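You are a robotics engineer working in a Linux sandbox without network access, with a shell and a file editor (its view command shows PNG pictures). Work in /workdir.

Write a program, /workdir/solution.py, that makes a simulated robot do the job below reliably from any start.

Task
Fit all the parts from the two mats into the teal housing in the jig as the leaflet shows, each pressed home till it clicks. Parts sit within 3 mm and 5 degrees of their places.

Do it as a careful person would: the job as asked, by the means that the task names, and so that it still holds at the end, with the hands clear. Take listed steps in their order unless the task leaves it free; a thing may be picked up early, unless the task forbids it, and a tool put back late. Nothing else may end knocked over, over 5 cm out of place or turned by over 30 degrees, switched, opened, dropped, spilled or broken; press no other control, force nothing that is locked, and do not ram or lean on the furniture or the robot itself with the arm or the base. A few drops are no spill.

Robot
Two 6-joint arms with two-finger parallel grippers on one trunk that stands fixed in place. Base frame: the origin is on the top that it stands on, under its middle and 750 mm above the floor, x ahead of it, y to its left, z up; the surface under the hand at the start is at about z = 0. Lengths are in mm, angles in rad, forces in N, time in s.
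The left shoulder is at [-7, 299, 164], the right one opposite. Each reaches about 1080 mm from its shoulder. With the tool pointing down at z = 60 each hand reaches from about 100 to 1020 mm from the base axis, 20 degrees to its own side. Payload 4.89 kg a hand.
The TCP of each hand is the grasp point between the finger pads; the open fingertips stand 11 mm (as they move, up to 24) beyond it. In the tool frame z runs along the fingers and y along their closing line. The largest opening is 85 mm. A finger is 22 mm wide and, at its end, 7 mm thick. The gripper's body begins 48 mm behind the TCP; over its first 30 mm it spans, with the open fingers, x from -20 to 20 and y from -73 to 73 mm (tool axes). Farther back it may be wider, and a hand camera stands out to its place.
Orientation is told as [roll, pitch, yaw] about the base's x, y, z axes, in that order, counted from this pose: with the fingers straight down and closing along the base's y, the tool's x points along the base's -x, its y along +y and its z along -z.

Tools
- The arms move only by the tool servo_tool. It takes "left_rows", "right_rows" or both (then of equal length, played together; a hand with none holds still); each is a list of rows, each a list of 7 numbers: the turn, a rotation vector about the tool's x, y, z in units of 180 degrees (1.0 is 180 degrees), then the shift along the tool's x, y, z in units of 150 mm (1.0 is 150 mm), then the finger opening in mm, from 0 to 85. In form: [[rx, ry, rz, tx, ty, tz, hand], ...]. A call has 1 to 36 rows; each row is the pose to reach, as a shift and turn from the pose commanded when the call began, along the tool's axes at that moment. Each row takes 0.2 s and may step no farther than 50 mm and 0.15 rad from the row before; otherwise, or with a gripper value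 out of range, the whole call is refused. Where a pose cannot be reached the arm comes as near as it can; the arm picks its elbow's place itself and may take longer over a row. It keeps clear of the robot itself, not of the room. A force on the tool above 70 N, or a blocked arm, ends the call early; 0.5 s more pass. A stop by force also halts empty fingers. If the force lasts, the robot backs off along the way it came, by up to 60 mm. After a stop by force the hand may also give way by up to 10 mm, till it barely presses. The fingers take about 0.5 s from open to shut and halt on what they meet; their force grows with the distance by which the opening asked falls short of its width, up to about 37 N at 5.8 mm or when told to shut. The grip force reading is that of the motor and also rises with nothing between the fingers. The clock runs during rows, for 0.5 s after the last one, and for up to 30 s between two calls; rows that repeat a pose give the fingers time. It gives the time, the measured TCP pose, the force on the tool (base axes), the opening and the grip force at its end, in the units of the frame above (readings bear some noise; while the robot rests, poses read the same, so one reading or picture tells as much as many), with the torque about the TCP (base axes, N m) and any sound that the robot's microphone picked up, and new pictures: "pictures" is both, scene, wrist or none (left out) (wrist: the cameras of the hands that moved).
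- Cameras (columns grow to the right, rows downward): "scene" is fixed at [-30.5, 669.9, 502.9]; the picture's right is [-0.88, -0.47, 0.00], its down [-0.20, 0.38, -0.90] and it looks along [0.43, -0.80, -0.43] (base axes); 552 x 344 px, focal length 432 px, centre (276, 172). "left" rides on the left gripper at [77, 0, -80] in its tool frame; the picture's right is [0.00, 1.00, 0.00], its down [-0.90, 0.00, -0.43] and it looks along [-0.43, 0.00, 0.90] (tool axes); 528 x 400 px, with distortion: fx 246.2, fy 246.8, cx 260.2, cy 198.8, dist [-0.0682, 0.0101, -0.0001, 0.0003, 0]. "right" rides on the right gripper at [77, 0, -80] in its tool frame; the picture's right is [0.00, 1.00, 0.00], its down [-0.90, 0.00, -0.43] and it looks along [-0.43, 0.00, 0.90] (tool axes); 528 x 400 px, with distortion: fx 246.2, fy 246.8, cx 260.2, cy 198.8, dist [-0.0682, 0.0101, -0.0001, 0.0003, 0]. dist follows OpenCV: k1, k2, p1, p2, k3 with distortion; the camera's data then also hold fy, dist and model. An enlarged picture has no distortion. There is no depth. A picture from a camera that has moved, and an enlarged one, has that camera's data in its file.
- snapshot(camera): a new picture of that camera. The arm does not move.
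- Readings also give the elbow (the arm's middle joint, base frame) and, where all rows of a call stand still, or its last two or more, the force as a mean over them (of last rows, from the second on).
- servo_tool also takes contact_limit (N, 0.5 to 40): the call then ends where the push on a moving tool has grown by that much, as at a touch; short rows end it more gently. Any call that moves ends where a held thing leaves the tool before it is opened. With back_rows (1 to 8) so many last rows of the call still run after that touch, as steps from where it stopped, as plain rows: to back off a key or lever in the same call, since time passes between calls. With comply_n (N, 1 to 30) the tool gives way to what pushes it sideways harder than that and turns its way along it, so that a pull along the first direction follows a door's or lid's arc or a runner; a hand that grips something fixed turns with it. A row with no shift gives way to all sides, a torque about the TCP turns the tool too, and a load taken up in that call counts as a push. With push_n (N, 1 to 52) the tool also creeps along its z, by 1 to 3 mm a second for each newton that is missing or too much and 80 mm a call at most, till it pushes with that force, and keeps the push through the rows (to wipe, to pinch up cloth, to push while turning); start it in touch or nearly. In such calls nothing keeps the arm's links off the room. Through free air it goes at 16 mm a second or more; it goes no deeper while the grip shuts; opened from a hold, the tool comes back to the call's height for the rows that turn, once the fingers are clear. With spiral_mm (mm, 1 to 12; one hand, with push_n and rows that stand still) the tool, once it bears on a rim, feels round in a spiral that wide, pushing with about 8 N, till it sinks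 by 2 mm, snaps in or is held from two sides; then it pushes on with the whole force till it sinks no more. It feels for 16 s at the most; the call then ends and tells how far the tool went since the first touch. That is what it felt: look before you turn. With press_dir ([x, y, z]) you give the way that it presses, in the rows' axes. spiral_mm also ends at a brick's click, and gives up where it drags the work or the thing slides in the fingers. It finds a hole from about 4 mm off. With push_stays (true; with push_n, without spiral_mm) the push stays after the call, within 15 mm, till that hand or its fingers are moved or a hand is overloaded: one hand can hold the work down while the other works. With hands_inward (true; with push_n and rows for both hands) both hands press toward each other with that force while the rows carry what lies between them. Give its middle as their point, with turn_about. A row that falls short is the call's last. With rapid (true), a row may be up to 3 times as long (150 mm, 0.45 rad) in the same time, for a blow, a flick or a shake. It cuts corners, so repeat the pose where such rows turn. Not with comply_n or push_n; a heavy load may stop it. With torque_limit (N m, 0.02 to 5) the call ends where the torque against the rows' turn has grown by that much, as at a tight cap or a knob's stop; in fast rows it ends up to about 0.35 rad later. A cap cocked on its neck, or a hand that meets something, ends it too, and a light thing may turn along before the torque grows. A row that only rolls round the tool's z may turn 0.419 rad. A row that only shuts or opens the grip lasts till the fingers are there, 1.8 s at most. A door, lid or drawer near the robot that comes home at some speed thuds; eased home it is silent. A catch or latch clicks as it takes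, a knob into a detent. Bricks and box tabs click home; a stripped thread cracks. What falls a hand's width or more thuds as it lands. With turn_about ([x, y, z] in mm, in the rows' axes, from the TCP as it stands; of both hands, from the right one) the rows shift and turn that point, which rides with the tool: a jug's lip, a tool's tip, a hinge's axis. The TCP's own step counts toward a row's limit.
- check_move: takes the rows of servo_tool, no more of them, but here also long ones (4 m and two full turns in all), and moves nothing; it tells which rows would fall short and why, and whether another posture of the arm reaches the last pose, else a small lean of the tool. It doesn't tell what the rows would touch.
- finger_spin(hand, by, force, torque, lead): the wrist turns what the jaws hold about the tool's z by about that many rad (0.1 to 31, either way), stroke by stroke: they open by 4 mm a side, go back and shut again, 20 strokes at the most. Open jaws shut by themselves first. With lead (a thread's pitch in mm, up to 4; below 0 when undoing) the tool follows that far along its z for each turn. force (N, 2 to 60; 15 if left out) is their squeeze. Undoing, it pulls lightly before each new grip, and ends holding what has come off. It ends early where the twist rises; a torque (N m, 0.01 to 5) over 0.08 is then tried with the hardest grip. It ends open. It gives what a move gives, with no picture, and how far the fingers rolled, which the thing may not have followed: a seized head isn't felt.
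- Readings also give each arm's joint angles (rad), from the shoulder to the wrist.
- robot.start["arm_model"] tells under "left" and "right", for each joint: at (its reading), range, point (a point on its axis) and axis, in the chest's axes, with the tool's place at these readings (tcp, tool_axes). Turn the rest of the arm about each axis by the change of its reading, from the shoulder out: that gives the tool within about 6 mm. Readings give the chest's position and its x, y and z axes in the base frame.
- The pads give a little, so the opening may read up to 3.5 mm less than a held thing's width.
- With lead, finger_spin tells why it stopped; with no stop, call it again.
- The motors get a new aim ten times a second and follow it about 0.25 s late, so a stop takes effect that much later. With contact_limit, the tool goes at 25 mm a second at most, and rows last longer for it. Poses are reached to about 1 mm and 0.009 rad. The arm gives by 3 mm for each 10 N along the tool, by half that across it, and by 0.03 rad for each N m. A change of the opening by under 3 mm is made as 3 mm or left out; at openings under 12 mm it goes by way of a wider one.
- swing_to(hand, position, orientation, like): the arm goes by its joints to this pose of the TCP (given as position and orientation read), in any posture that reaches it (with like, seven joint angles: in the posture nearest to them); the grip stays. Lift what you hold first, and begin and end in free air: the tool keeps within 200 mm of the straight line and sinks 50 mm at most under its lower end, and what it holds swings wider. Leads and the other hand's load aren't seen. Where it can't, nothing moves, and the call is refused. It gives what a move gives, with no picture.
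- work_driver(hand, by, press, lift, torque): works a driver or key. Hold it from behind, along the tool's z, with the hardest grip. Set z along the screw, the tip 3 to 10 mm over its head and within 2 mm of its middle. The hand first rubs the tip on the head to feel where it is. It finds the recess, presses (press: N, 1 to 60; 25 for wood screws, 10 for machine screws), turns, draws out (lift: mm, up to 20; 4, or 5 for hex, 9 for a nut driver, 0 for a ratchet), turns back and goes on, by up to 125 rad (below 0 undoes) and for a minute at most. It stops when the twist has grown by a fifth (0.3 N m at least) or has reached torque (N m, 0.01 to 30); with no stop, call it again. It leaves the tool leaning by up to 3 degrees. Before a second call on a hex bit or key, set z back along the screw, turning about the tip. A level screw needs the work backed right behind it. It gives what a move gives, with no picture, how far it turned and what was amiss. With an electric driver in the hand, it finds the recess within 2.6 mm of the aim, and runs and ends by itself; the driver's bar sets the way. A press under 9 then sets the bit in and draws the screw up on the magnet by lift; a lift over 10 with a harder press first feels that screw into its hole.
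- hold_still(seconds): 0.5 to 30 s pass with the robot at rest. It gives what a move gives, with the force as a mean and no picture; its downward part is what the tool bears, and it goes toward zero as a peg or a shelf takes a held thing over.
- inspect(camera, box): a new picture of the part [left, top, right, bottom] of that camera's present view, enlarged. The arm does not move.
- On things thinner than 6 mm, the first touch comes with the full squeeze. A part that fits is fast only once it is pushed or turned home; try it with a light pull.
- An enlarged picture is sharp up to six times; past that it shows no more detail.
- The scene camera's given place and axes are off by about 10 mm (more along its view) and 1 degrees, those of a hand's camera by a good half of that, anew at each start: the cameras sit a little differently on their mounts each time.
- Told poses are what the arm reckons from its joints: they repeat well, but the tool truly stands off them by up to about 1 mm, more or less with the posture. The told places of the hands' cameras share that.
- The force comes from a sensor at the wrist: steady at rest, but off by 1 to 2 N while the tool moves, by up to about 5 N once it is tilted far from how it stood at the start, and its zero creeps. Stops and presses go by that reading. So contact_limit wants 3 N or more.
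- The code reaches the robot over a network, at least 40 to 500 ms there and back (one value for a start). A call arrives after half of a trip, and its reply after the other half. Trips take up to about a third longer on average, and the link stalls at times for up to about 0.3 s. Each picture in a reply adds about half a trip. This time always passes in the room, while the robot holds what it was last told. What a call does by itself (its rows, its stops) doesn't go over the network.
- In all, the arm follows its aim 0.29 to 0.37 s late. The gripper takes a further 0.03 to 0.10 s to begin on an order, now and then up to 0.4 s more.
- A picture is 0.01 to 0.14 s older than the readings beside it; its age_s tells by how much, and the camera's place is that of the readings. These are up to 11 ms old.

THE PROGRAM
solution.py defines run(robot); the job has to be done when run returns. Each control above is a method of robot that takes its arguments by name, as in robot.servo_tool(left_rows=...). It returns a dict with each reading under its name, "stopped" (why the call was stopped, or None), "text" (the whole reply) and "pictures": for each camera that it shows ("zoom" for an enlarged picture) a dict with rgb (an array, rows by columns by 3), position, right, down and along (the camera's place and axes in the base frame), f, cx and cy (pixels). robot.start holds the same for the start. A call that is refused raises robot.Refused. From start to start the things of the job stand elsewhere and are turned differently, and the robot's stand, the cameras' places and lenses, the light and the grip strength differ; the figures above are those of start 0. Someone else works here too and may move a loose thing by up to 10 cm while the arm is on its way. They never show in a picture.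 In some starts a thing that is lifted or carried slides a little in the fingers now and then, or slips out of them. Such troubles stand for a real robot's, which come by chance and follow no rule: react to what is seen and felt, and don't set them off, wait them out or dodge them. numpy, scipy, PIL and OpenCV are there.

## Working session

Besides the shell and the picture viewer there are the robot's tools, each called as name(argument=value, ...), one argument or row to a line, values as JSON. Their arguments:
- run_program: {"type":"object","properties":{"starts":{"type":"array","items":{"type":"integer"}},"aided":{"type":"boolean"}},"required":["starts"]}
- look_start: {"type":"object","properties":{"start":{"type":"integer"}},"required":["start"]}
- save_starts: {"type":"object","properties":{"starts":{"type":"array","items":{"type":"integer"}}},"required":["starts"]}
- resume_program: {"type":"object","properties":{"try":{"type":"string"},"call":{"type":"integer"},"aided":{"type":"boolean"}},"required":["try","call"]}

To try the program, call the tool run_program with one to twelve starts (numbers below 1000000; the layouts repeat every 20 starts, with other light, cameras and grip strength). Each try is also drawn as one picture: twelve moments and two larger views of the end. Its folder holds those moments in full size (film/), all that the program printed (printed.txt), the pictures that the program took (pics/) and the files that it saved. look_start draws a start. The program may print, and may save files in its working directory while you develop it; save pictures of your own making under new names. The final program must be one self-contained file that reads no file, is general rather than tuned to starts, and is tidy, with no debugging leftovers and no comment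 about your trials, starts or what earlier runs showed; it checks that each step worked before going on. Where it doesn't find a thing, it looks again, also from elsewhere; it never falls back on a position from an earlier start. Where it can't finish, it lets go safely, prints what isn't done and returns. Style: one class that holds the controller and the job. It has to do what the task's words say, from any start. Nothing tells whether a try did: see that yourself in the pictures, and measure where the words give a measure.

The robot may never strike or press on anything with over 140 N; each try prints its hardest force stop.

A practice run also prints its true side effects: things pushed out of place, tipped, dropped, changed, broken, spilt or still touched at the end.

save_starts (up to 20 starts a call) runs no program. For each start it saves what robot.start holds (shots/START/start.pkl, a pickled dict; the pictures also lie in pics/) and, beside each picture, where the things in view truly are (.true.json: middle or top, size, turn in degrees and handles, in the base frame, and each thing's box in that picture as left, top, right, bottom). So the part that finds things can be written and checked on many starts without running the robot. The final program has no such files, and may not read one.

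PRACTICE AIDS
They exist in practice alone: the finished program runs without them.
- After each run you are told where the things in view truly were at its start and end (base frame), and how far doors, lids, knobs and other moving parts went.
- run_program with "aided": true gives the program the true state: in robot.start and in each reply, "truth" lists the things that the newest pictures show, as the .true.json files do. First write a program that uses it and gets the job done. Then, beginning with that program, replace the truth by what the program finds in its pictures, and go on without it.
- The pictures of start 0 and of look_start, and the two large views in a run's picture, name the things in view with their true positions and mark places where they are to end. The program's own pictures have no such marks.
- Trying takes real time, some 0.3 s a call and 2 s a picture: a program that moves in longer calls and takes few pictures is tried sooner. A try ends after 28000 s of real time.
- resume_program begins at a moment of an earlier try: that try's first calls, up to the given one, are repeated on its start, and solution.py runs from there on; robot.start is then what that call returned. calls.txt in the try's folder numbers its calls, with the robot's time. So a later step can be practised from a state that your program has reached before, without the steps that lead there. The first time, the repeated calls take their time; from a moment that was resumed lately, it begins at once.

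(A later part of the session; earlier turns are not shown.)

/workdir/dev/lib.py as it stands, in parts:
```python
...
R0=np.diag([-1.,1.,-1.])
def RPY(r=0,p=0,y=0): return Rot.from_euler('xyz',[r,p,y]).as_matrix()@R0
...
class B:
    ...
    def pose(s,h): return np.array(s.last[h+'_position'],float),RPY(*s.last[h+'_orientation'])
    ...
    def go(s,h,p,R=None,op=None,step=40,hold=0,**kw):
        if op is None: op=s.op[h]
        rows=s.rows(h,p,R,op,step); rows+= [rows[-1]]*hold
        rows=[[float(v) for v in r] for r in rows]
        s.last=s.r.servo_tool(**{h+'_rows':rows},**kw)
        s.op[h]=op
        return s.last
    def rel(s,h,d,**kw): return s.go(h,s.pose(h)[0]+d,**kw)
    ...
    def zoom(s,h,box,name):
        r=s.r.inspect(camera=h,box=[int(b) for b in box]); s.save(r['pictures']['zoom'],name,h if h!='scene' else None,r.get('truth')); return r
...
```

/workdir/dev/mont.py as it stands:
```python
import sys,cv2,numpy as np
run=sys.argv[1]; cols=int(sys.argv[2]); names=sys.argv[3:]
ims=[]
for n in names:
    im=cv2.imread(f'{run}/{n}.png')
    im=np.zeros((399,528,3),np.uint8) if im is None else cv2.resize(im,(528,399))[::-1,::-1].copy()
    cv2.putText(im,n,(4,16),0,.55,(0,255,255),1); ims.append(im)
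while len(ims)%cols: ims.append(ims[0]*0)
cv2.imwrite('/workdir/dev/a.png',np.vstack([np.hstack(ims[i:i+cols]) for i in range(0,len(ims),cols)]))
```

```bash
cd /workdir; cat runs/006_start0/printed.txt | sed 's/  */ /g'
```

```text
axis 0
 3.5 cmd [0.25 0. 0. 0. 0. 0. ] err [-0.15 0.1 0. 0. 0. 0. ] [0.799, 0.278, 0.0, 1.953, 2.231, 1.569, 0.801]
 4.4 cmd [0.5 0. 0. 0. 0. 0. ] err [-0.4 0.1 0. 0. 0. 0. ] [0.799, 0.278, 0.0, 1.953, 2.231, 1.569, 0.801]
 5.4 cmd [0.75 0. 0. 0. 0. 0. ] err [-0.65 0.1 0. 0. 0. 0. ] [0.799, 0.278, 0.0, 1.953, 2.231, 1.569, 0.801]
 6.3 cmd [1. 0. 0. 0. 0. 0.] err [-0.9 0.1 0. 0. 0. 0. ] [0.799, 0.278, 0.0, 1.953, 2.231, 1.569, 0.801]
 7.3 cmd [1.25 0. 0. 0. 0. 0. ] err [-0.55 0.6 0.1 0. 0. 0. ] [0.798, 0.278, 0.0, 1.953, 2.231, 1.569, 0.799]
 8.3 cmd [1.5 0. 0. 0. 0. 0. ] err [-0.8 0.6 0.1 0. 0. 0. ] [0.798, 0.278, 0.0, 1.953, 2.231, 1.569, 0.799]
 9.2 cmd [1.75 0. 0. 0. 0. 0. ] err [-1.05 0.6 0.1 0. 0. 0. ] [0.798, 0.278, 0.0, 1.953, 2.231, 1.569, 0.799]
 10.2 cmd [1.5 0. 0. 0. 0. 0. ] err [-0.8 0.6 0.1 0. 0. 0. ] [0.798, 0.278, 0.0, 1.953, 2.231, 1.569, 0.799]
 11.2 cmd [1.25 0. 0. 0. 0. 0. ] err [-0.55 0.6 0.1 0. 0. 0. ] [0.798, 0.278, 0.0, 1.953, 2.231, 1.569, 0.799]
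 12.1 cmd [1. 0. 0. 0. 0. 0.] err [-0.3 0.6 0.1 0. 0. 0. ] [0.798, 0.278, 0.0, 1.953, 2.231, 1.569, 0.799]
 13.1 cmd [0.75 0. 0. 0. 0. 0. ] err [-0.75 0.1 0.1 0. 0. 0. ] [0.799, 0.278, 0.0, 1.953, 2.231, 1.569, 0.801]
 14.0 cmd [0.5 0. 0. 0. 0. 0. ] err [-0.5 0.1 0.1 0. 0. 0. ] [0.799, 0.278, 0.0, 1.955, 2.231, 1.569, 0.801]
 15.0 cmd [0.25 0. 0. 0. 0. 0. ] err [-0.25 0.1 0.1 0. 0. 0. ] [0.799, 0.278, 0.0, 1.953, 2.231, 1.569, 0.801]
 15.9 cmd [0. 0. 0. 0. 0. 0.] err [0. 0.1 0.1 0. 0. 0. ] [0.799, 0.278, 0.0, 1.953, 2.231, 1.569, 0.801]
 16.9 cmd [-0.25 0. 0. 0. 0. 0. ] err [0.25 0.1 0.1 0. 0. 0. ] [0.799, 0.278, 0.0, 1.955, 2.231, 1.569, 0.801]
 17.9 cmd [-0.5 0. 0. 0. 0. 0. ] err [0.5 0.1 0.1 0. 0. 0. ] [0.799, 0.278, 0.0, 1.955, 2.231, 1.569, 0.801]
 18.8 cmd [-0.75 0. 0. 0. 0. 0. ] err [-0.55 0.6 0. 0. 0. 0. ] [0.801, 0.276, 0.0, 1.957, 2.231, 1.569, 0.801]
 19.8 cmd [-0.5 0. 0. 0. 0. 0. ] err [-0.8 0.6 -0.1 0. 0. 0. ] [0.801, 0.276, 0.0, 1.957, 2.231, 1.569, 0.801]
 20.8 cmd [-0.25 0. 0. 0. 0. 0. ] err [0.15 0.1 0.1 0. 0. 0. ] [0.799, 0.278, 0.0, 1.953, 2.231, 1.569, 0.801]
 21.7 cmd [0. 0. 0. 0. 0. 0.] err [-0.1 0.1 0.1 0. 0. 0. ] [0.799, 0.278, 0.0, 1.955, 2.231, 1.569, 0.801]
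axis 1
 22.7 cmd [0. 0.25 0. 0. 0. 0. ] err [-0.1 -0.15 0.1 0. 0. 0. ] [0.799, 0.278, 0.0, 1.955, 2.231, 1.569, 0.801]
 23.6 cmd [0. 0.5 0. 0. 0. 0. ] err [-0.5 0.4 0. 0. 0. 0. ] [0.799, 0.276, 0.0, 1.957, 2.231, 1.569, 0.799]
 24.6 cmd [0. 0.75 0. 0. 0. 0. ] err [-0.6 0.15 -0.1 0. 0. 0. ] [0.799, 0.276, 0.0, 1.957, 2.231, 1.569, 0.799]
 25.6 cmd [0. 1. 0. 0. 0. 0.] err [-0.6 -0.1 -0.1 0. 0. 0. ] [0.799, 0.276, 0.0, 1.957, 2.231, 1.569, 0.799]
 26.5 cmd [0. 1.25 0. 0. 0. 0. ] err [-0.6 -0.35 -0.1 0. 0. 0. ] [0.799, 0.276, 0.0, 1.957, 2.231, 1.569, 0.799]
 27.5 cmd [0. 1.5 0. 0. 0. 0. ] err [-0.5 -0.6 -0.1 0. 0. 0. ] [0.799, 0.276, 0.0, 1.957, 2.231, 1.569, 0.799]
 28.4 cmd [0. 1.75 0. 0. 0. 0. ] err [-0.6 -0.85 -0.1 0. 0. 0. ] [0.799, 0.276, 0.0, 1.957, 2.231, 1.569, 0.799]
 29.4 cmd [0. 1.5 0. 0. 0. 0. ] err [-0.6 -0.6 -0.1 0. 0. 0. ] [0.799, 0.276, 0.0, 1.957, 2.231, 1.569, 0.799]
 30.4 cmd [0. 1.25 0. 0. 0. 0. ] err [-0.6 -0.35 -0.1 0. 0. 0. ] [0.799, 0.276, 0.0, 1.957, 2.231, 1.569, 0.799]
 31.3 cmd [0. 1. 0. 0. 0. 0.] err [-0.6 -0.1 -0.1 0. 0. 0. ] [0.799, 0.276, 0.0, 1.957, 2.231, 1.569, 0.799]
 32.3 cmd [0. 0.75 0. 0. 0. 0. ] err [-0.5 0.15 -0.1 0. 0. 0. ] [0.799, 0.276, 0.0, 1.957, 2.231, 1.569, 0.799]
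 33.2 cmd [0. 0.5 0. 0. 0. 0. ] err [-0.6 0.4 -0.1 0. 0. 0. ] [0.799, 0.276, 0.0, 1.957, 2.231, 1.569, 0.799]
 34.2 cmd [0. 0.25 0. 0. 0. 0. ] err [-0.6 0.65 -0.1 0. 0. 0. ] [0.799, 0.276, 0.0, 1.957, 2.231, 1.569, 0.799]
 35.2 cmd [0. 0. 0. 0. 0. 0.] err [-0.2 0. -0.1 0. 0. 0. ] [0.799, 0.278, 0.0, 1.953, 2.231, 1.569, 0.801]
 36.1 cmd [ 0. -0.25 0. 0. 0. 0. ] err [-0.2 0.25 0. 0. 0. 0. ] [0.799, 0.278, 0.0, 1.955, 2.231, 1.569, 0.801]
 37.1 cmd [ 0. -0.5 0. 0. 0. 0. ] err [-0.2 0.6 0. 0. 0. 0. ] [0.799, 0.278, 0.0, 1.955, 2.231, 1.569, 0.801]
 38.1 cmd [ 0. -0.75 0. 0. 0. 0. ] err [-0.2 0.75 0. 0. 0. 0. ] [0.799, 0.278, 0.0, 1.955, 2.231, 1.569, 0.801]
 39.0 cmd [ 0. -0.5 0. 0. 0. 0. ] err [-0.2 0.6 0. 0. 0. 0. ] [0.799, 0.278, 0.0, 1.955, 2.231, 1.569, 0.801]
 40.0 cmd [ 0. -0.25 0. 0. 0. 0. ] err [-0.2 0.25 0. 0. 0. 0. ] [0.799, 0.278, 0.0, 1.955, 2.231, 1.569, 0.801]
 41.0 cmd [0. 0. 0. 0. 0. 0.] err [-0.2 0. 0. 0. 0. 0. ] [0.799, 0.278, 0.0, 1.955, 2.231, 1.569, 0.801]
axis 2
 41.9 cmd [0. 0. 0.25 0. 0. 0. ] err [-0.2 0. -0.25 0. 0. 0. ] [0.799, 0.278, 0.0, 1.955, 2.231, 1.569, 0.801]
 42.9 cmd [0. 0. 0.5 0. 0. 0. ] err [-0.2 0. -0.5 0. 0. 0. ] [0.799, 0.278, 0.0, 1.955, 2.231, 1.569, 0.801]
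 43.8 cmd [0. 0. 0.75 0. 0. 0. ] err [-0.1 0.1 0.15 0. 0. 0. ] [0.799, 0.276, 0.0, 1.953, 2.227, 1.569, 0.801]
 44.8 cmd [0. 0. 1. 0. 0. 0.] err [-0.1 0.1 -0.2 0. 0. 0. ] [0.799, 0.276, 0.0, 1.953, 2.227, 1.569, 0.801]
 45.8 cmd [0. 0. 1.25 0. 0. 0. ] err [-0.1 0.1 -0.35 0. 0. 0. ] [0.799, 0.276, 0.0, 1.953, 2.227, 1.569, 0.801]
 46.7 cmd [0. 0. 1.5 0. 0. 0. ] err [-0.1 0.1 -0.7 0. 0. 0. ] [0.799, 0.276, 0.0, 1.953, 2.227, 1.569, 0.801]
 47.7 cmd [0. 0. 1.75 0. 0. 0. ] err [-0.1 0.1 -0.95 0. 0. 0. ] [0.799, 0.276, 0.0, 1.953, 2.227, 1.569, 0.801]
 48.6 cmd [0. 0. 1.5 0. 0. 0. ] err [-0.1 0.1 -0.7 0. 0. 0. ] [0.799, 0.276, 0.0, 1.953, 2.227, 1.569, 0.801]
 49.6 cmd [0. 0. 1.25 0. 0. 0. ] err [-0.1 0.1 -0.45 0. 0. 0. ] [0.799, 0.276, 0.0, 1.953, 2.227, 1.569, 0.801]
 50.6 cmd [0. 0. 1. 0. 0. 0.] err [-0.1 0.1 -0.2 0. 0. 0. ] [0.799, 0.276, 0.0, 1.953, 2.227, 1.569, 0.801]
 51.5 cmd [0. 0. 0.75 0. 0. 0. ] err [-0.1 0.1 0.05 0. 0. 0. ] [0.799, 0.276, 0.0, 1.953, 2.227, 1.569, 0.801]
 52.5 cmd [0. 0. 0.5 0. 0. 0. ] err [-0.1 0.1 0.3 0. 0. 0. ] [0.799, 0.276, 0.0, 1.953, 2.227, 1.569, 0.801]
 53.4 cmd [0. 0. 0.25 0. 0. 0. ] err [-0.1 0. -0.45 0. 0. 0. ] [0.799, 0.278, 0.0, 1.955, 2.231, 1.569, 0.801]
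 54.4 cmd [0. 0. 0. 0. 0. 0.] err [-0.1 0. -0.1 0. 0. 0. ] [0.799, 0.278, 0.0, 1.955, 2.231, 1.569, 0.801]
 55.4 cmd [ 0. 0. -0.25 0. 0. 0. ] err [-0.1 0. 0.15 0. 0. 0. ] [0.799, 0.278, 0.0, 1.955, 2.231, 1.569, 0.801]
 56.3 cmd [ 0. 0. -0.5 0. 0. 0. ] err [-0.1 0. 0.4 0. 0. 0. ] [0.799, 0.278, 0.0, 1.955, 2.231, 1.569, 0.801]
 57.3 cmd [ 0. 0. -0.75 0. 0. 0. ] err [-0.1 0. 0.65 0. 0. 0. ] [0.799, 0.278, 0.0, 1.955, 2.231, 1.569, 0.801]
 58.2 cmd [ 0. 0. -0.5 0. 0. 0. ] err [-0.1 0. 0.4 0. 0. 0. ] [0.799, 0.278, 0.0, 1.955, 2.231, 1.569, 0.801]
 59.2 cmd [ 0. 0. -0.25 0. 0. 0. ] err [-0.1 0. 0.15 0. 0. 0. ] [0.799, 0.278, 0.0, 1.955, 2.231, 1.569, 0.801]
 60.2 cmd [0. 0. 0. 0. 0. 0.] err [-0.1 0. -0.1 0. 0. 0. ] [0.799, 0.278, 0.0, 1.955, 2.231, 1.569, 0.801]
axis 5
 61.1 cmd [0. 0. 0. 0. 0. 2.5] err [-0.1 0. -0.1 0. 0. -2.5] [0.799, 0.278, 0.0, 1.955, 2.231, 1.569, 0.801]
 62.1 cmd [0. 0. 0. 0. 0. 5.] err [-0.1 0. -0.1 0. 0. -5. ] [0.799, 0.278, 0.0, 1.955, 2.231, 1.569, 0.801]
 63.0 cmd [0. 0. 0. 0. 0. 7.5] err [-0.1 0. -0.1 0. -0. 1.5] [0.799, 0.278, 0.0, 1.955, 2.231, 1.569, 0.81]
 64.0 cmd [ 0. 0. 0. 0. 0. 10.] err [-0.1 0. -0.1 0. -0. -1. ] [0.799, 0.278, 0.0, 1.955, 2.231, 1.569, 0.81]
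 65.0 cmd [ 0. 0. 0. 0. 0. 12.5] err [-0.1 0. -0.1 0. -0. -3.5] [0.799, 0.278, 0.0, 1.955, 2.231, 1.569, 0.81]
 65.9 cmd [ 0. 0. 0. 0. 0. 15.] err [-0.1 0. -0.1 0. 0. 3. ] [0.799, 0.278, 0.0, 1.955, 2.231, 1.569, 0.819]
 66.9 cmd [ 0. 0. 0. 0. 0. 17.5] err [-0.1 0. -0.1 0. 0. 0.5] [0.799, 0.278, 0.0, 1.955, 2.231, 1.569, 0.819]
 67.9 cmd [ 0. 0. 0. 0. 0. 15.] err [-0.1 0. -0.1 0. 0. 3. ] [0.799, 0.278, 0.0, 1.955, 2.231, 1.569, 0.819]
 68.8 cmd [ 0. 0. 0. 0. 0. 12.5] err [-0.1 0. -0.2 0. 0. -5.5] [0.799, 0.278, 0.0, 1.955, 2.231, 1.569, 0.81]
 69.8 cmd [ 0. 0. 0. 0. 0. 10.] err [-0.1 0. -0.2 0. -0. -1. ] [0.799, 0.278, 0.0, 1.955, 2.231, 1.569, 0.81]
 70.8 cmd [0. 0. 0. 0. 0. 7.5] err [-0.1 0. -0.2 0. -0. 1.5] [0.799, 0.278, 0.0, 1.955, 2.231, 1.569, 0.81]
 71.7 cmd [0. 0. 0. 0. 0. 5.] err [-0.1 0. -0.2 0. -0. 4. ] [0.799, 0.278, 0.0, 1.955, 2.231, 1.569, 0.81]
 72.7 cmd [0. 0. 0. 0. 0. 2.5] err [-0.1 0. -0.2 0. -1. -1.5] [0.799, 0.278, 0.0, 1.955, 2.231, 1.569, 0.801]
 73.6 cmd [0. 0. 0. 0. 0. 0.] err [-0.1 0. -0.2 0. -1. 1. ] [0.799, 0.278, 0.0, 1.955, 2.231, 1.569, 0.801]
 74.6 cmd [ 0. 0. 0. 0. 0. -2.5] err [-0.1 0. -0.2 0. -1. 3.5] [0.799, 0.278, 0.0, 1.955, 2.231, 1.569, 0.801]
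 75.5 cmd [ 0. 0. 0. 0. 0. -5.] err [-0.1 0. -0.2 0. -1. 6. ] [0.799, 0.278, 0.0, 1.955, 2.231, 1.569, 0.801]
 76.5 cmd [ 0. 0. 0. 0. 0. -7.5] err [-0.1 0. -0.2 -0. -0. -0.5] [0.799, 0.278, 0.0, 1.955, 2.231, 1.569, 0.792]
 77.5 cmd [ 0. 0. 0. 0. 0. -5.] err [-0.1 0. -0.2 -0. -0. -3. ] [0.799, 0.278, 0.0, 1.955, 2.231, 1.569, 0.792]
 78.4 cmd [ 0. 0. 0. 0. 0. -2.5] err [-0.1 0. -0.3 -0. -0. 3.5] [0.799, 0.278, 0.0, 1.955, 2.231, 1.569, 0.801]
 79.4 cmd [0. 0. 0. 0. 0. 0.] err [-0.1 0. -0.3 -0. -0. 1. ] [0.799, 0.278, 0.0, 1.955, 2.231, 1.569, 0.801]
hold
 80.4 cmd [0. 0. 0. 0. 0. 0.] err [-0.1 0. -0.3 -0. -0. 1. ] [0.799, 0.278, 0.0, 1.955, 2.231, 1.569, 0.801]
 81.3 cmd [0. 0. 0. 0. 0. 0.] err [-0.1 0. -0.3 -0. -0. 1. ] [0.799, 0.278, 0.0, 1.955, 2.231, 1.569, 0.801]
 82.3 cmd [0. 0. 0. 0. 0. 0.] err [-0.1 0. -0.2 -0. -0. 1. ] [0.799, 0.278, 0.0, 1.955, 2.231, 1.569, 0.801]
big
 83.2 cmd [ 0. 0. 10. 0. 0. 0.] err [-0.3 0.3 -0.2 -0. -0. 1. ] [0.799, 0.262, 0.0, 1.944, 2.204, 1.569, 0.801]
 84.2 cmd [0. 0. 0. 0. 0. 0.] err [ 0. -0.1 0.3 -0. -0. 1. ] [0.799, 0.278, 0.0, 1.953, 2.229, 1.569, 0.801]
 85.2 cmd [ 0. 0. 10. 0. 0. 0.] err [-0.2 0.2 0.3 -0. -0. 1. ] [0.799, 0.262, 0.0, 1.943, 2.203, 1.569, 0.801]
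 86.1 cmd [0. 0. 0. 0. 0. 0.] err [ 0. -0.1 0.2 -0. -0. 1. ] [0.799, 0.278, 0.0, 1.953, 2.229, 1.569, 0.801]
 87.1 cmd [ 0. 0. 10. 0. 0. 0.] err [-0.4 0. -0.2 -0. -0. 1. ] [0.799, 0.262, 0.0, 1.944, 2.204, 1.569, 0.801]
 88.0 cmd [0. 0. 0. 0. 0. 0.] err [-0.1 0.2 -0.2 -0. -0. 1. ] [0.799, 0.278, 0.0, 1.953, 2.231, 1.569, 0.801]
 89.0 cmd [3. 3. 3. 0. 0. 0.] err [ 0. 0. 0.4 -0. -0. 1. ] [0.791, 0.271, 0.0, 1.955, 2.224, 1.569, 0.792]
 90.0 cmd [0. 0. 0. 0. 0. 0.] err [-0.6 0.2 -0.3 2. 0. 1. ] [0.801, 0.278, 0.0, 1.955, 2.231, 1.571, 0.801]
 90.9 cmd [3. 3. 3. 0. 0. 0.] err [-0.2 0.1 0.2 -0. -0. 1. ] [0.791, 0.271, 0.0, 1.955, 2.224, 1.569, 0.792]
 91.9 cmd [0. 0. 0. 0. 0. 0.] err [ 0.2 0.5 -0.5 -0. -0. 1. ] [0.799, 0.278, 0.0, 1.955, 2.231, 1.569, 0.799]
 92.9 cmd [3. 3. 3. 0. 0. 0.] err [-0.5 -0.2 -0.2 -0. -0. 1. ] [0.792, 0.271, 0.0, 1.955, 2.224, 1.569, 0.794]
 93.8 cmd [0. 0. 0. 0. 0. 0.] err [-0.2 0.1 0.3 -0. -0. 1. ] [0.799, 0.278, 0.0, 1.953, 2.229, 1.571, 0.801]
```

```bash
cd /workdir; cat dev/lib.py > solution.py; cat >> solution.py <<'E'
def run(robot):
    b=B(robot); h='left'
    p0,Rr=b.pose(h); c=np.zeros(6)
    def mv(ds,**kw):
        ds=np.array(ds,float); ds=np.c_[ds,np.zeros((len(ds),6-ds.shape[1]))]; c[:]+=ds[-1]
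        rows=[[float(v) for v in [*(R0.T@d[3:]/1000/np.pi),*(R0.T@d[:3]/150),20]] for d in ds]
        l=robot.servo_tool(left_rows=rows,**kw); b.last=l
        p,R=b.pose(h); e=np.r_[p-p0,Rot.from_matrix(R@Rr.T).as_rotvec()*1000]
        return (e-c)[:3]
    d=np.array([330,-50,120])-p0
    print(mv([d*k/8 for k in range(1,9)]))
    for L in (1.2,2,4,8,16,28):
        print('L',L,' '.join(str(mv([np.array([1,1,1])*L,[0,0,0]])) for k in range(6)))
    for L in (40,):
        print('rapid',L,' '.join(str(mv([np.array([1,1,1])*L,np.array([1,1,1])*L,[0,0,0]],rapid=True)) for k in range(6)))
    for L in (8,):
        print('hold',L,' '.join(str(mv([np.array([1,1,1])*L,[0,0,0],[0,0,0],[0,0,0]])) for k in range(6)))
    for L in (3,10,30):
        print('z only',L,' '.join(str(mv([np.array([0,0,1])*L,[0,0,0]])) for k in range(6)))
    for L in (3,10):
        print('x only',L,' '.join(str(mv([np.array([1,0,0])*L,[0,0,0]])) for k in range(6)))
    print('slow z',' '.join(str(mv([[0,0,-k*.5] for k in range(1,7)])) for k in range(6)))
    print('slow x',' '.join(str(mv([[k*.3,0,0] for k in range(1,7)])) for k in range(6)))
    print('cl z',' '.join(str(mv([[0,0,-3]],contact_limit=10)) for k in range(6)))
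    print('comply',' '.join(str(mv([[.25,0,0]],comply_n=20)) for k in range(8)))
E
```

```text
(no output)
```

run_program(
  starts=[0],
)

```text
start 0: the program ran to its end; ended at 134 s after 105 calls; force stops 0; side effects: none; picture: runs/007_start0/film.png
truly, at the start (base frame, mm): main camera middle [362.0, 87.0, 15.0], turned -91.0 degrees; wide-angle camera middle [362.0, 141.0, 14.0], turned -91.0 degrees; earpiece speaker middle [363.0, 193.0, 14.0], turned -91.0 degrees; selfie camera middle [363.0, 241.0, 14.0], turned -91.0 degrees; headphone socket middle [285.0, 244.0, 14.0], turned -91.0 degrees; mainboard middle [388.0, -229.0, 13.0], turned -88.0 degrees; battery pack middle [274.0, 98.0, 14.0], turned -91.0 degrees; side key module middle [304.0, -264.0, 13.0], turned -88.0 degrees; aerial module middle [306.0, -312.0, 13.0], turned -88.0 degrees; buzzer motor middle [178.0, 145.0, 13.0], turned -91.0 degrees; loudspeaker middle [178.0, 89.0, 14.0], turned -91.0 degrees; charging board middle [198.0, -237.0, 14.0], turned -88.0 degrees; card reader middle [391.0, -296.0, 12.0], turned -88.0 degrees; shield can middle [393.0, -350.0, 12.0], turned -88.0 degrees; charging coil middle [285.0, 182.0, 12.0], turned -91.0 degrees; link board middle [292.0, -217.0, 12.0], turned -88.0 degrees
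truly, at the end (base frame, mm): main camera middle [362.0, 87.0, 15.0], turned -91.0 degrees; wide-angle camera middle [362.0, 141.0, 14.0], turned -91.0 degrees; earpiece speaker middle [363.0, 193.0, 14.0], turned -91.0 degrees; selfie camera middle [363.0, 241.0, 14.0], turned -91.0 degrees; headphone socket middle [285.0, 244.0, 14.0], turned -91.0 degrees; mainboard middle [388.0, -229.0, 13.0], turned -88.0 degrees; battery pack middle [274.0, 98.0, 14.0], turned -91.0 degrees; side key module middle [304.0, -264.0, 13.0], turned -88.0 degrees; aerial module middle [306.0, -312.0, 13.0], turned -88.0 degrees; buzzer motor middle [178.0, 145.0, 13.0], turned -91.0 degrees; loudspeaker middle [178.0, 89.0, 14.0], turned -91.0 degrees; charging board middle [198.0, -237.0, 14.0], turned -88.0 degrees; card reader middle [391.0, -296.0, 12.0], turned -88.0 degrees; shield can middle [393.0, -350.0, 12.0], turned -88.0 degrees; charging coil middle [285.0, 182.0, 12.0], turned -91.0 degrees; link board middle [292.0, -217.0, 12.0], turned -88.0 degrees
[-0.4 -0.1 -0.3]
L 1.2 [-0.3  0.  -0.3] [-0.5  0.   0.7] [-0.5  0.   0.7] [0.  0.  0.2] [-0.2  0.   0. ] [-0.3 -0.1  0.1]
L 2 [-0.1  0.1 -0.1] [ 0.2 -0.7 -0.2] [ 0.1  0.1 -0.1] [ 0.5 -0.5  0.1] [ 0.1 -0.6  0.7] [-0.1  0.  -0.1]
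L 4 [-0.3 -0.2  0.4] [ 0.  -0.3  0. ] [ 0.2 -0.1 -0.1] [ 0.1 -0.2 -0.1] [ 0.3 -0.1  0.3] [ 0.4 -0.1 -0.1]
L 8 [-0.3  0.   0.2] [-0.1 -0.1  0. ] [-0.1 -0.6  0. ] [0.  0.1 0.3] [-0.5 -0.3  0.6] [-0.3 -0.4  0.4]
L 16 [-0.4 -0.1  0.4] [0.  0.3 0.7] [-0.5  0.   0.7] [ 0.2 -0.6 -0.3] [ 0.2 -0.4  0.6] [ 0.2 -0.3  0.6]
L 28 [ 0.2 -0.4  0.7] [-0.3  0.   0.7] [ 0.  -0.5  0.3] [-0.1 -0.1  0.2] [-0.1 -0.3  0.1] [-0.2 -0.4  0.5]
rapid 40 [-0.3 -0.2 -0.2] [-0.4 -0.1  0. ] [ 0.1 -0.5  0.2] [ 0.1 -0.4  0. ] [0.  0.2 0. ] [-0.2  0.2  0.1]
hold 8 [0.  0.3 0.2] [ 0.1 -0.5  0.1] [-0.1 -0.1  0.3] [-0.2 -0.4 -0.1] [ 0.3 -0.3  0.3] [0.2 0.2 0.4]
z only 3 [0.2 0.1 0.5] [0.1 0.1 0.2] [0.  0.1 0. ] [-0.1  0.2  0.4] [ 0.5 -0.7  0.3] [ 0.5 -0.7  0.1]
z only 10 [ 0.4 -0.6  0.3] [ 0.3 -0.6  0.3] [ 0.2 -0.6  0.6] [ 0.  -0.4  0.6] [-0.3 -0.4  0.3] [-0.4 -0.3  0.6]
z only 30 [-0.3 -0.5  0.8] [-0.2 -0.5  0.7] [-0.4 -0.1  0.7] [-0.1 -0.5  0.2] [-0.2 -0.5  0.2] [-0.1 -0.8  0.6]
x only 3 [-0.3 -0.7  0.5] [0.4 0.1 0.5] [0.3 0.2 0.5] [-0.1  0.2  0.4] [0.  0.  0.4] [ 0.3 -0.2  0.3]
x only 10 [0.2 0.3 0.2] [ 0.3 -0.1  0. ] [ 0.  -0.2 -0.3] [0.3 0.1 0.5] [0.2 0.2 0.4] [0.4 0.  0.2]
slow z [ 0.3 -0.2  0.1] [ 0.3 -0.1  0. ] [ 0.4 -0.2 -0.3] [ 0.3 -0.3  0.6] [0.3 0.  0.5] [ 0.2 -0.3  0.3]
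slow x [-0.3 -0.4  0.3] [ 0.1 -0.4  0. ] [-0.7  0.1  0.2] [-0.2  0.   0. ] [0.2 0.1 0. ] [-0.2 -0.4  0. ]
cl z [-0.3 -0.5 -0.3] [-0.4 -0.4  0.4] [-0.3 -0.3  0.3] [-0.4 -0.2  0.2] [-0.4 -0.3  0. ] [-0.1 -0.2  0. ]
comply [-0.45 -0.2  -0.1 ] [ 0.1  0.  -0.2] [-0.15  0.   -0.2 ] [-0.4  0.  -0.2] [-0.65  0.   -0.2 ] [-0.9  0.  -0.2] [ 0.25 -0.2  -0.1 ] [-0.  -0.3 -0.1]
```

```bash
cd /workdir; cat runs/007_start0/printed.txt | sed 's/  */ /g'
```

```text
[-0.4 -0.1 -0.3]
L 1.2 [-0.3 0. -0.3] [-0.5 0. 0.7] [-0.5 0. 0.7] [0. 0. 0.2] [-0.2 0. 0. ] [-0.3 -0.1 0.1]
L 2 [-0.1 0.1 -0.1] [ 0.2 -0.7 -0.2] [ 0.1 0.1 -0.1] [ 0.5 -0.5 0.1] [ 0.1 -0.6 0.7] [-0.1 0. -0.1]
L 4 [-0.3 -0.2 0.4] [ 0. -0.3 0. ] [ 0.2 -0.1 -0.1] [ 0.1 -0.2 -0.1] [ 0.3 -0.1 0.3] [ 0.4 -0.1 -0.1]
L 8 [-0.3 0. 0.2] [-0.1 -0.1 0. ] [-0.1 -0.6 0. ] [0. 0.1 0.3] [-0.5 -0.3 0.6] [-0.3 -0.4 0.4]
L 16 [-0.4 -0.1 0.4] [0. 0.3 0.7] [-0.5 0. 0.7] [ 0.2 -0.6 -0.3] [ 0.2 -0.4 0.6] [ 0.2 -0.3 0.6]
L 28 [ 0.2 -0.4 0.7] [-0.3 0. 0.7] [ 0. -0.5 0.3] [-0.1 -0.1 0.2] [-0.1 -0.3 0.1] [-0.2 -0.4 0.5]
rapid 40 [-0.3 -0.2 -0.2] [-0.4 -0.1 0. ] [ 0.1 -0.5 0.2] [ 0.1 -0.4 0. ] [0. 0.2 0. ] [-0.2 0.2 0.1]
hold 8 [0. 0.3 0.2] [ 0.1 -0.5 0.1] [-0.1 -0.1 0.3] [-0.2 -0.4 -0.1] [ 0.3 -0.3 0.3] [0.2 0.2 0.4]
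z only 3 [0.2 0.1 0.5] [0.1 0.1 0.2] [0. 0.1 0. ] [-0.1 0.2 0.4] [ 0.5 -0.7 0.3] [ 0.5 -0.7 0.1]
z only 10 [ 0.4 -0.6 0.3] [ 0.3 -0.6 0.3] [ 0.2 -0.6 0.6] [ 0. -0.4 0.6] [-0.3 -0.4 0.3] [-0.4 -0.3 0.6]
z only 30 [-0.3 -0.5 0.8] [-0.2 -0.5 0.7] [-0.4 -0.1 0.7] [-0.1 -0.5 0.2] [-0.2 -0.5 0.2] [-0.1 -0.8 0.6]
x only 3 [-0.3 -0.7 0.5] [0.4 0.1 0.5] [0.3 0.2 0.5] [-0.1 0.2 0.4] [0. 0. 0.4] [ 0.3 -0.2 0.3]
x only 10 [0.2 0.3 0.2] [ 0.3 -0.1 0. ] [ 0. -0.2 -0.3] [0.3 0.1 0.5] [0.2 0.2 0.4] [0.4 0. 0.2]
slow z [ 0.3 -0.2 0.1] [ 0.3 -0.1 0. ] [ 0.4 -0.2 -0.3] [ 0.3 -0.3 0.6] [0.3 0. 0.5] [ 0.2 -0.3 0.3]
slow x [-0.3 -0.4 0.3] [ 0.1 -0.4 0. ] [-0.7 0.1 0.2] [-0.2 0. 0. ] [0.2 0.1 0. ] [-0.2 -0.4 0. ]
cl z [-0.3 -0.5 -0.3] [-0.4 -0.4 0.4] [-0.3 -0.3 0.3] [-0.4 -0.2 0.2] [-0.4 -0.3 0. ] [-0.1 -0.2 0. ]
comply [-0.45 -0.2 -0.1 ] [ 0.1 0. -0.2] [-0.15 0. -0.2 ] [-0.4 0. -0.2] [-0.65 0. -0.2 ] [-0.9 0. -0.2] [ 0.25 -0.2 -0.1 ] [-0. -0.3 -0.1]
```

```bash
cd /workdir; cat dev/lib.py > solution.py; cat >> solution.py <<'E'
CAM=np.array([77,0,-80.]); AL=np.array([-.43,0,.903])
P={'main':(362,87,18,18),'wide':(362,141,14,14),'ear':(363,193,10,18),'selfie':(363,241,11,11),'jack':(285,244,15,8),'coil':(285,182,44,40),'battery':(274,98,73,52),'loud':(178,89,16,21),'buzzer':(178,145,10,16),'long':(179,226,21,62),
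'charge':(198,-237,28,39),'short':(207,-323,19,42),'aerial':(306,-312,33,12),'side':(304,-264,34,12),'link':(292,-217,99,9),'mainboard':(388,-229,26,46),'card':(391,-296,16,17),'shield':(393,-350,20,12)}
def run(robot):
    b=B(robot); h='left'
    b.go('right',[420,-650,380])
    def look(tgt,R,d,name,w=44):
        al=R@AL; cam=np.array(tgt)-al*d
        b.go(h,cam-R@CAM,R,hold=2); b.zoom(h,[262-w,199-w*.757,262+w,199+w*.757],name)
    b.go(h,[380,100,200])
    for n,(x,y,sx,sy) in P.items():
        d=140; w=max(30,(sy/2+5)*246/d,(sx/2+5)*246/d/.757)
        look([x-1,y,14],RPY(0,.444,0),d,n+'_t',w)
    b.rel(h,[0,0,80])
    b.go(h,[300,-200,200],RPY(0,0,-np.pi/2))
    for n,(x,y,sx,sy) in list(P.items())[::-1]:
        d=170; w=max(26,(sx/2+5)*246/d)
        look([x-1,y,13],RPY(0,-.62,-np.pi/2),d,n+'_s',w)
E
```

```text
(no output)
```

run_program(
  starts=[0],
)

```text
start 0: the program ran to its end; ended at 73 s after 76 calls; force stops 0; side effects: none; picture: runs/008_start0/film.png
truly, at the start (base frame, mm): main camera middle [362.0, 87.0, 15.0], turned -91.0 degrees; wide-angle camera middle [362.0, 141.0, 14.0], turned -91.0 degrees; earpiece speaker middle [363.0, 193.0, 14.0], turned -91.0 degrees; selfie camera middle [363.0, 241.0, 14.0], turned -91.0 degrees; headphone socket middle [285.0, 244.0, 14.0], turned -91.0 degrees; mainboard middle [388.0, -229.0, 13.0], turned -88.0 degrees; battery pack middle [274.0, 98.0, 14.0], turned -91.0 degrees; side key module middle [304.0, -264.0, 13.0], turned -88.0 degrees; aerial module middle [306.0, -312.0, 13.0], turned -88.0 degrees; buzzer motor middle [178.0, 145.0, 13.0], turned -91.0 degrees; loudspeaker middle [178.0, 89.0, 14.0], turned -91.0 degrees; charging board middle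 [198.0, -237.0, 14.0], turned -88.0 degrees; card reader middle [391.0, -296.0, 12.0], turned -88.0 degrees; shield can middle [393.0, -350.0, 12.0], turned -88.0 degrees; charging coil middle [285.0, 182.0, 12.0], turned -91.0 degrees; link board middle [292.0, -217.0, 12.0], turned -88.0 degrees
truly, at the end (base frame, mm): main camera middle [362.0, 87.0, 15.0], turned -91.0 degrees; wide-angle camera middle [362.0, 141.0, 14.0], turned -91.0 degrees; earpiece speaker middle [363.0, 193.0, 14.0], turned -91.0 degrees; selfie camera middle [363.0, 241.0, 14.0], turned -91.0 degrees; headphone socket middle [285.0, 244.0, 14.0], turned -91.0 degrees; mainboard middle [388.0, -229.0, 13.0], turned -88.0 degrees; battery pack middle [274.0, 98.0, 14.0], turned -91.0 degrees; side key module middle [304.0, -264.0, 13.0], turned -88.0 degrees; aerial module middle [306.0, -312.0, 13.0], turned -88.0 degrees; charging board middle [198.0, -237.0, 14.0], turned -88.0 degrees; card reader middle [391.0, -296.0, 12.0], turned -88.0 degrees; shield can middle [393.0, -350.0, 12.0], turned -88.0 degrees; charging coil middle [285.0, 182.0, 12.0], turned -91.0 degrees; link board middle [292.0, -217.0, 12.0], turned -88.0 degrees; short cover plate middle [208.0, -318.0, 12.0], turned -88.0 degrees; parts mat middle [270.0, 160.0, 6.0], turned -91.0 degrees
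```

```bash
cd /workdir; python3 dev/mont.py runs/008_start0 4 {main,wide,ear,selfie,jack,coil,battery,loud}_{t,s}; cp dev/a.png dev/b.png;  python3 dev/mont.py runs/008_start0 4 {buzzer,long,charge,short,aerial,side,link,mainboard,card,shield}_{t,s}
```

```text
(no output)
```

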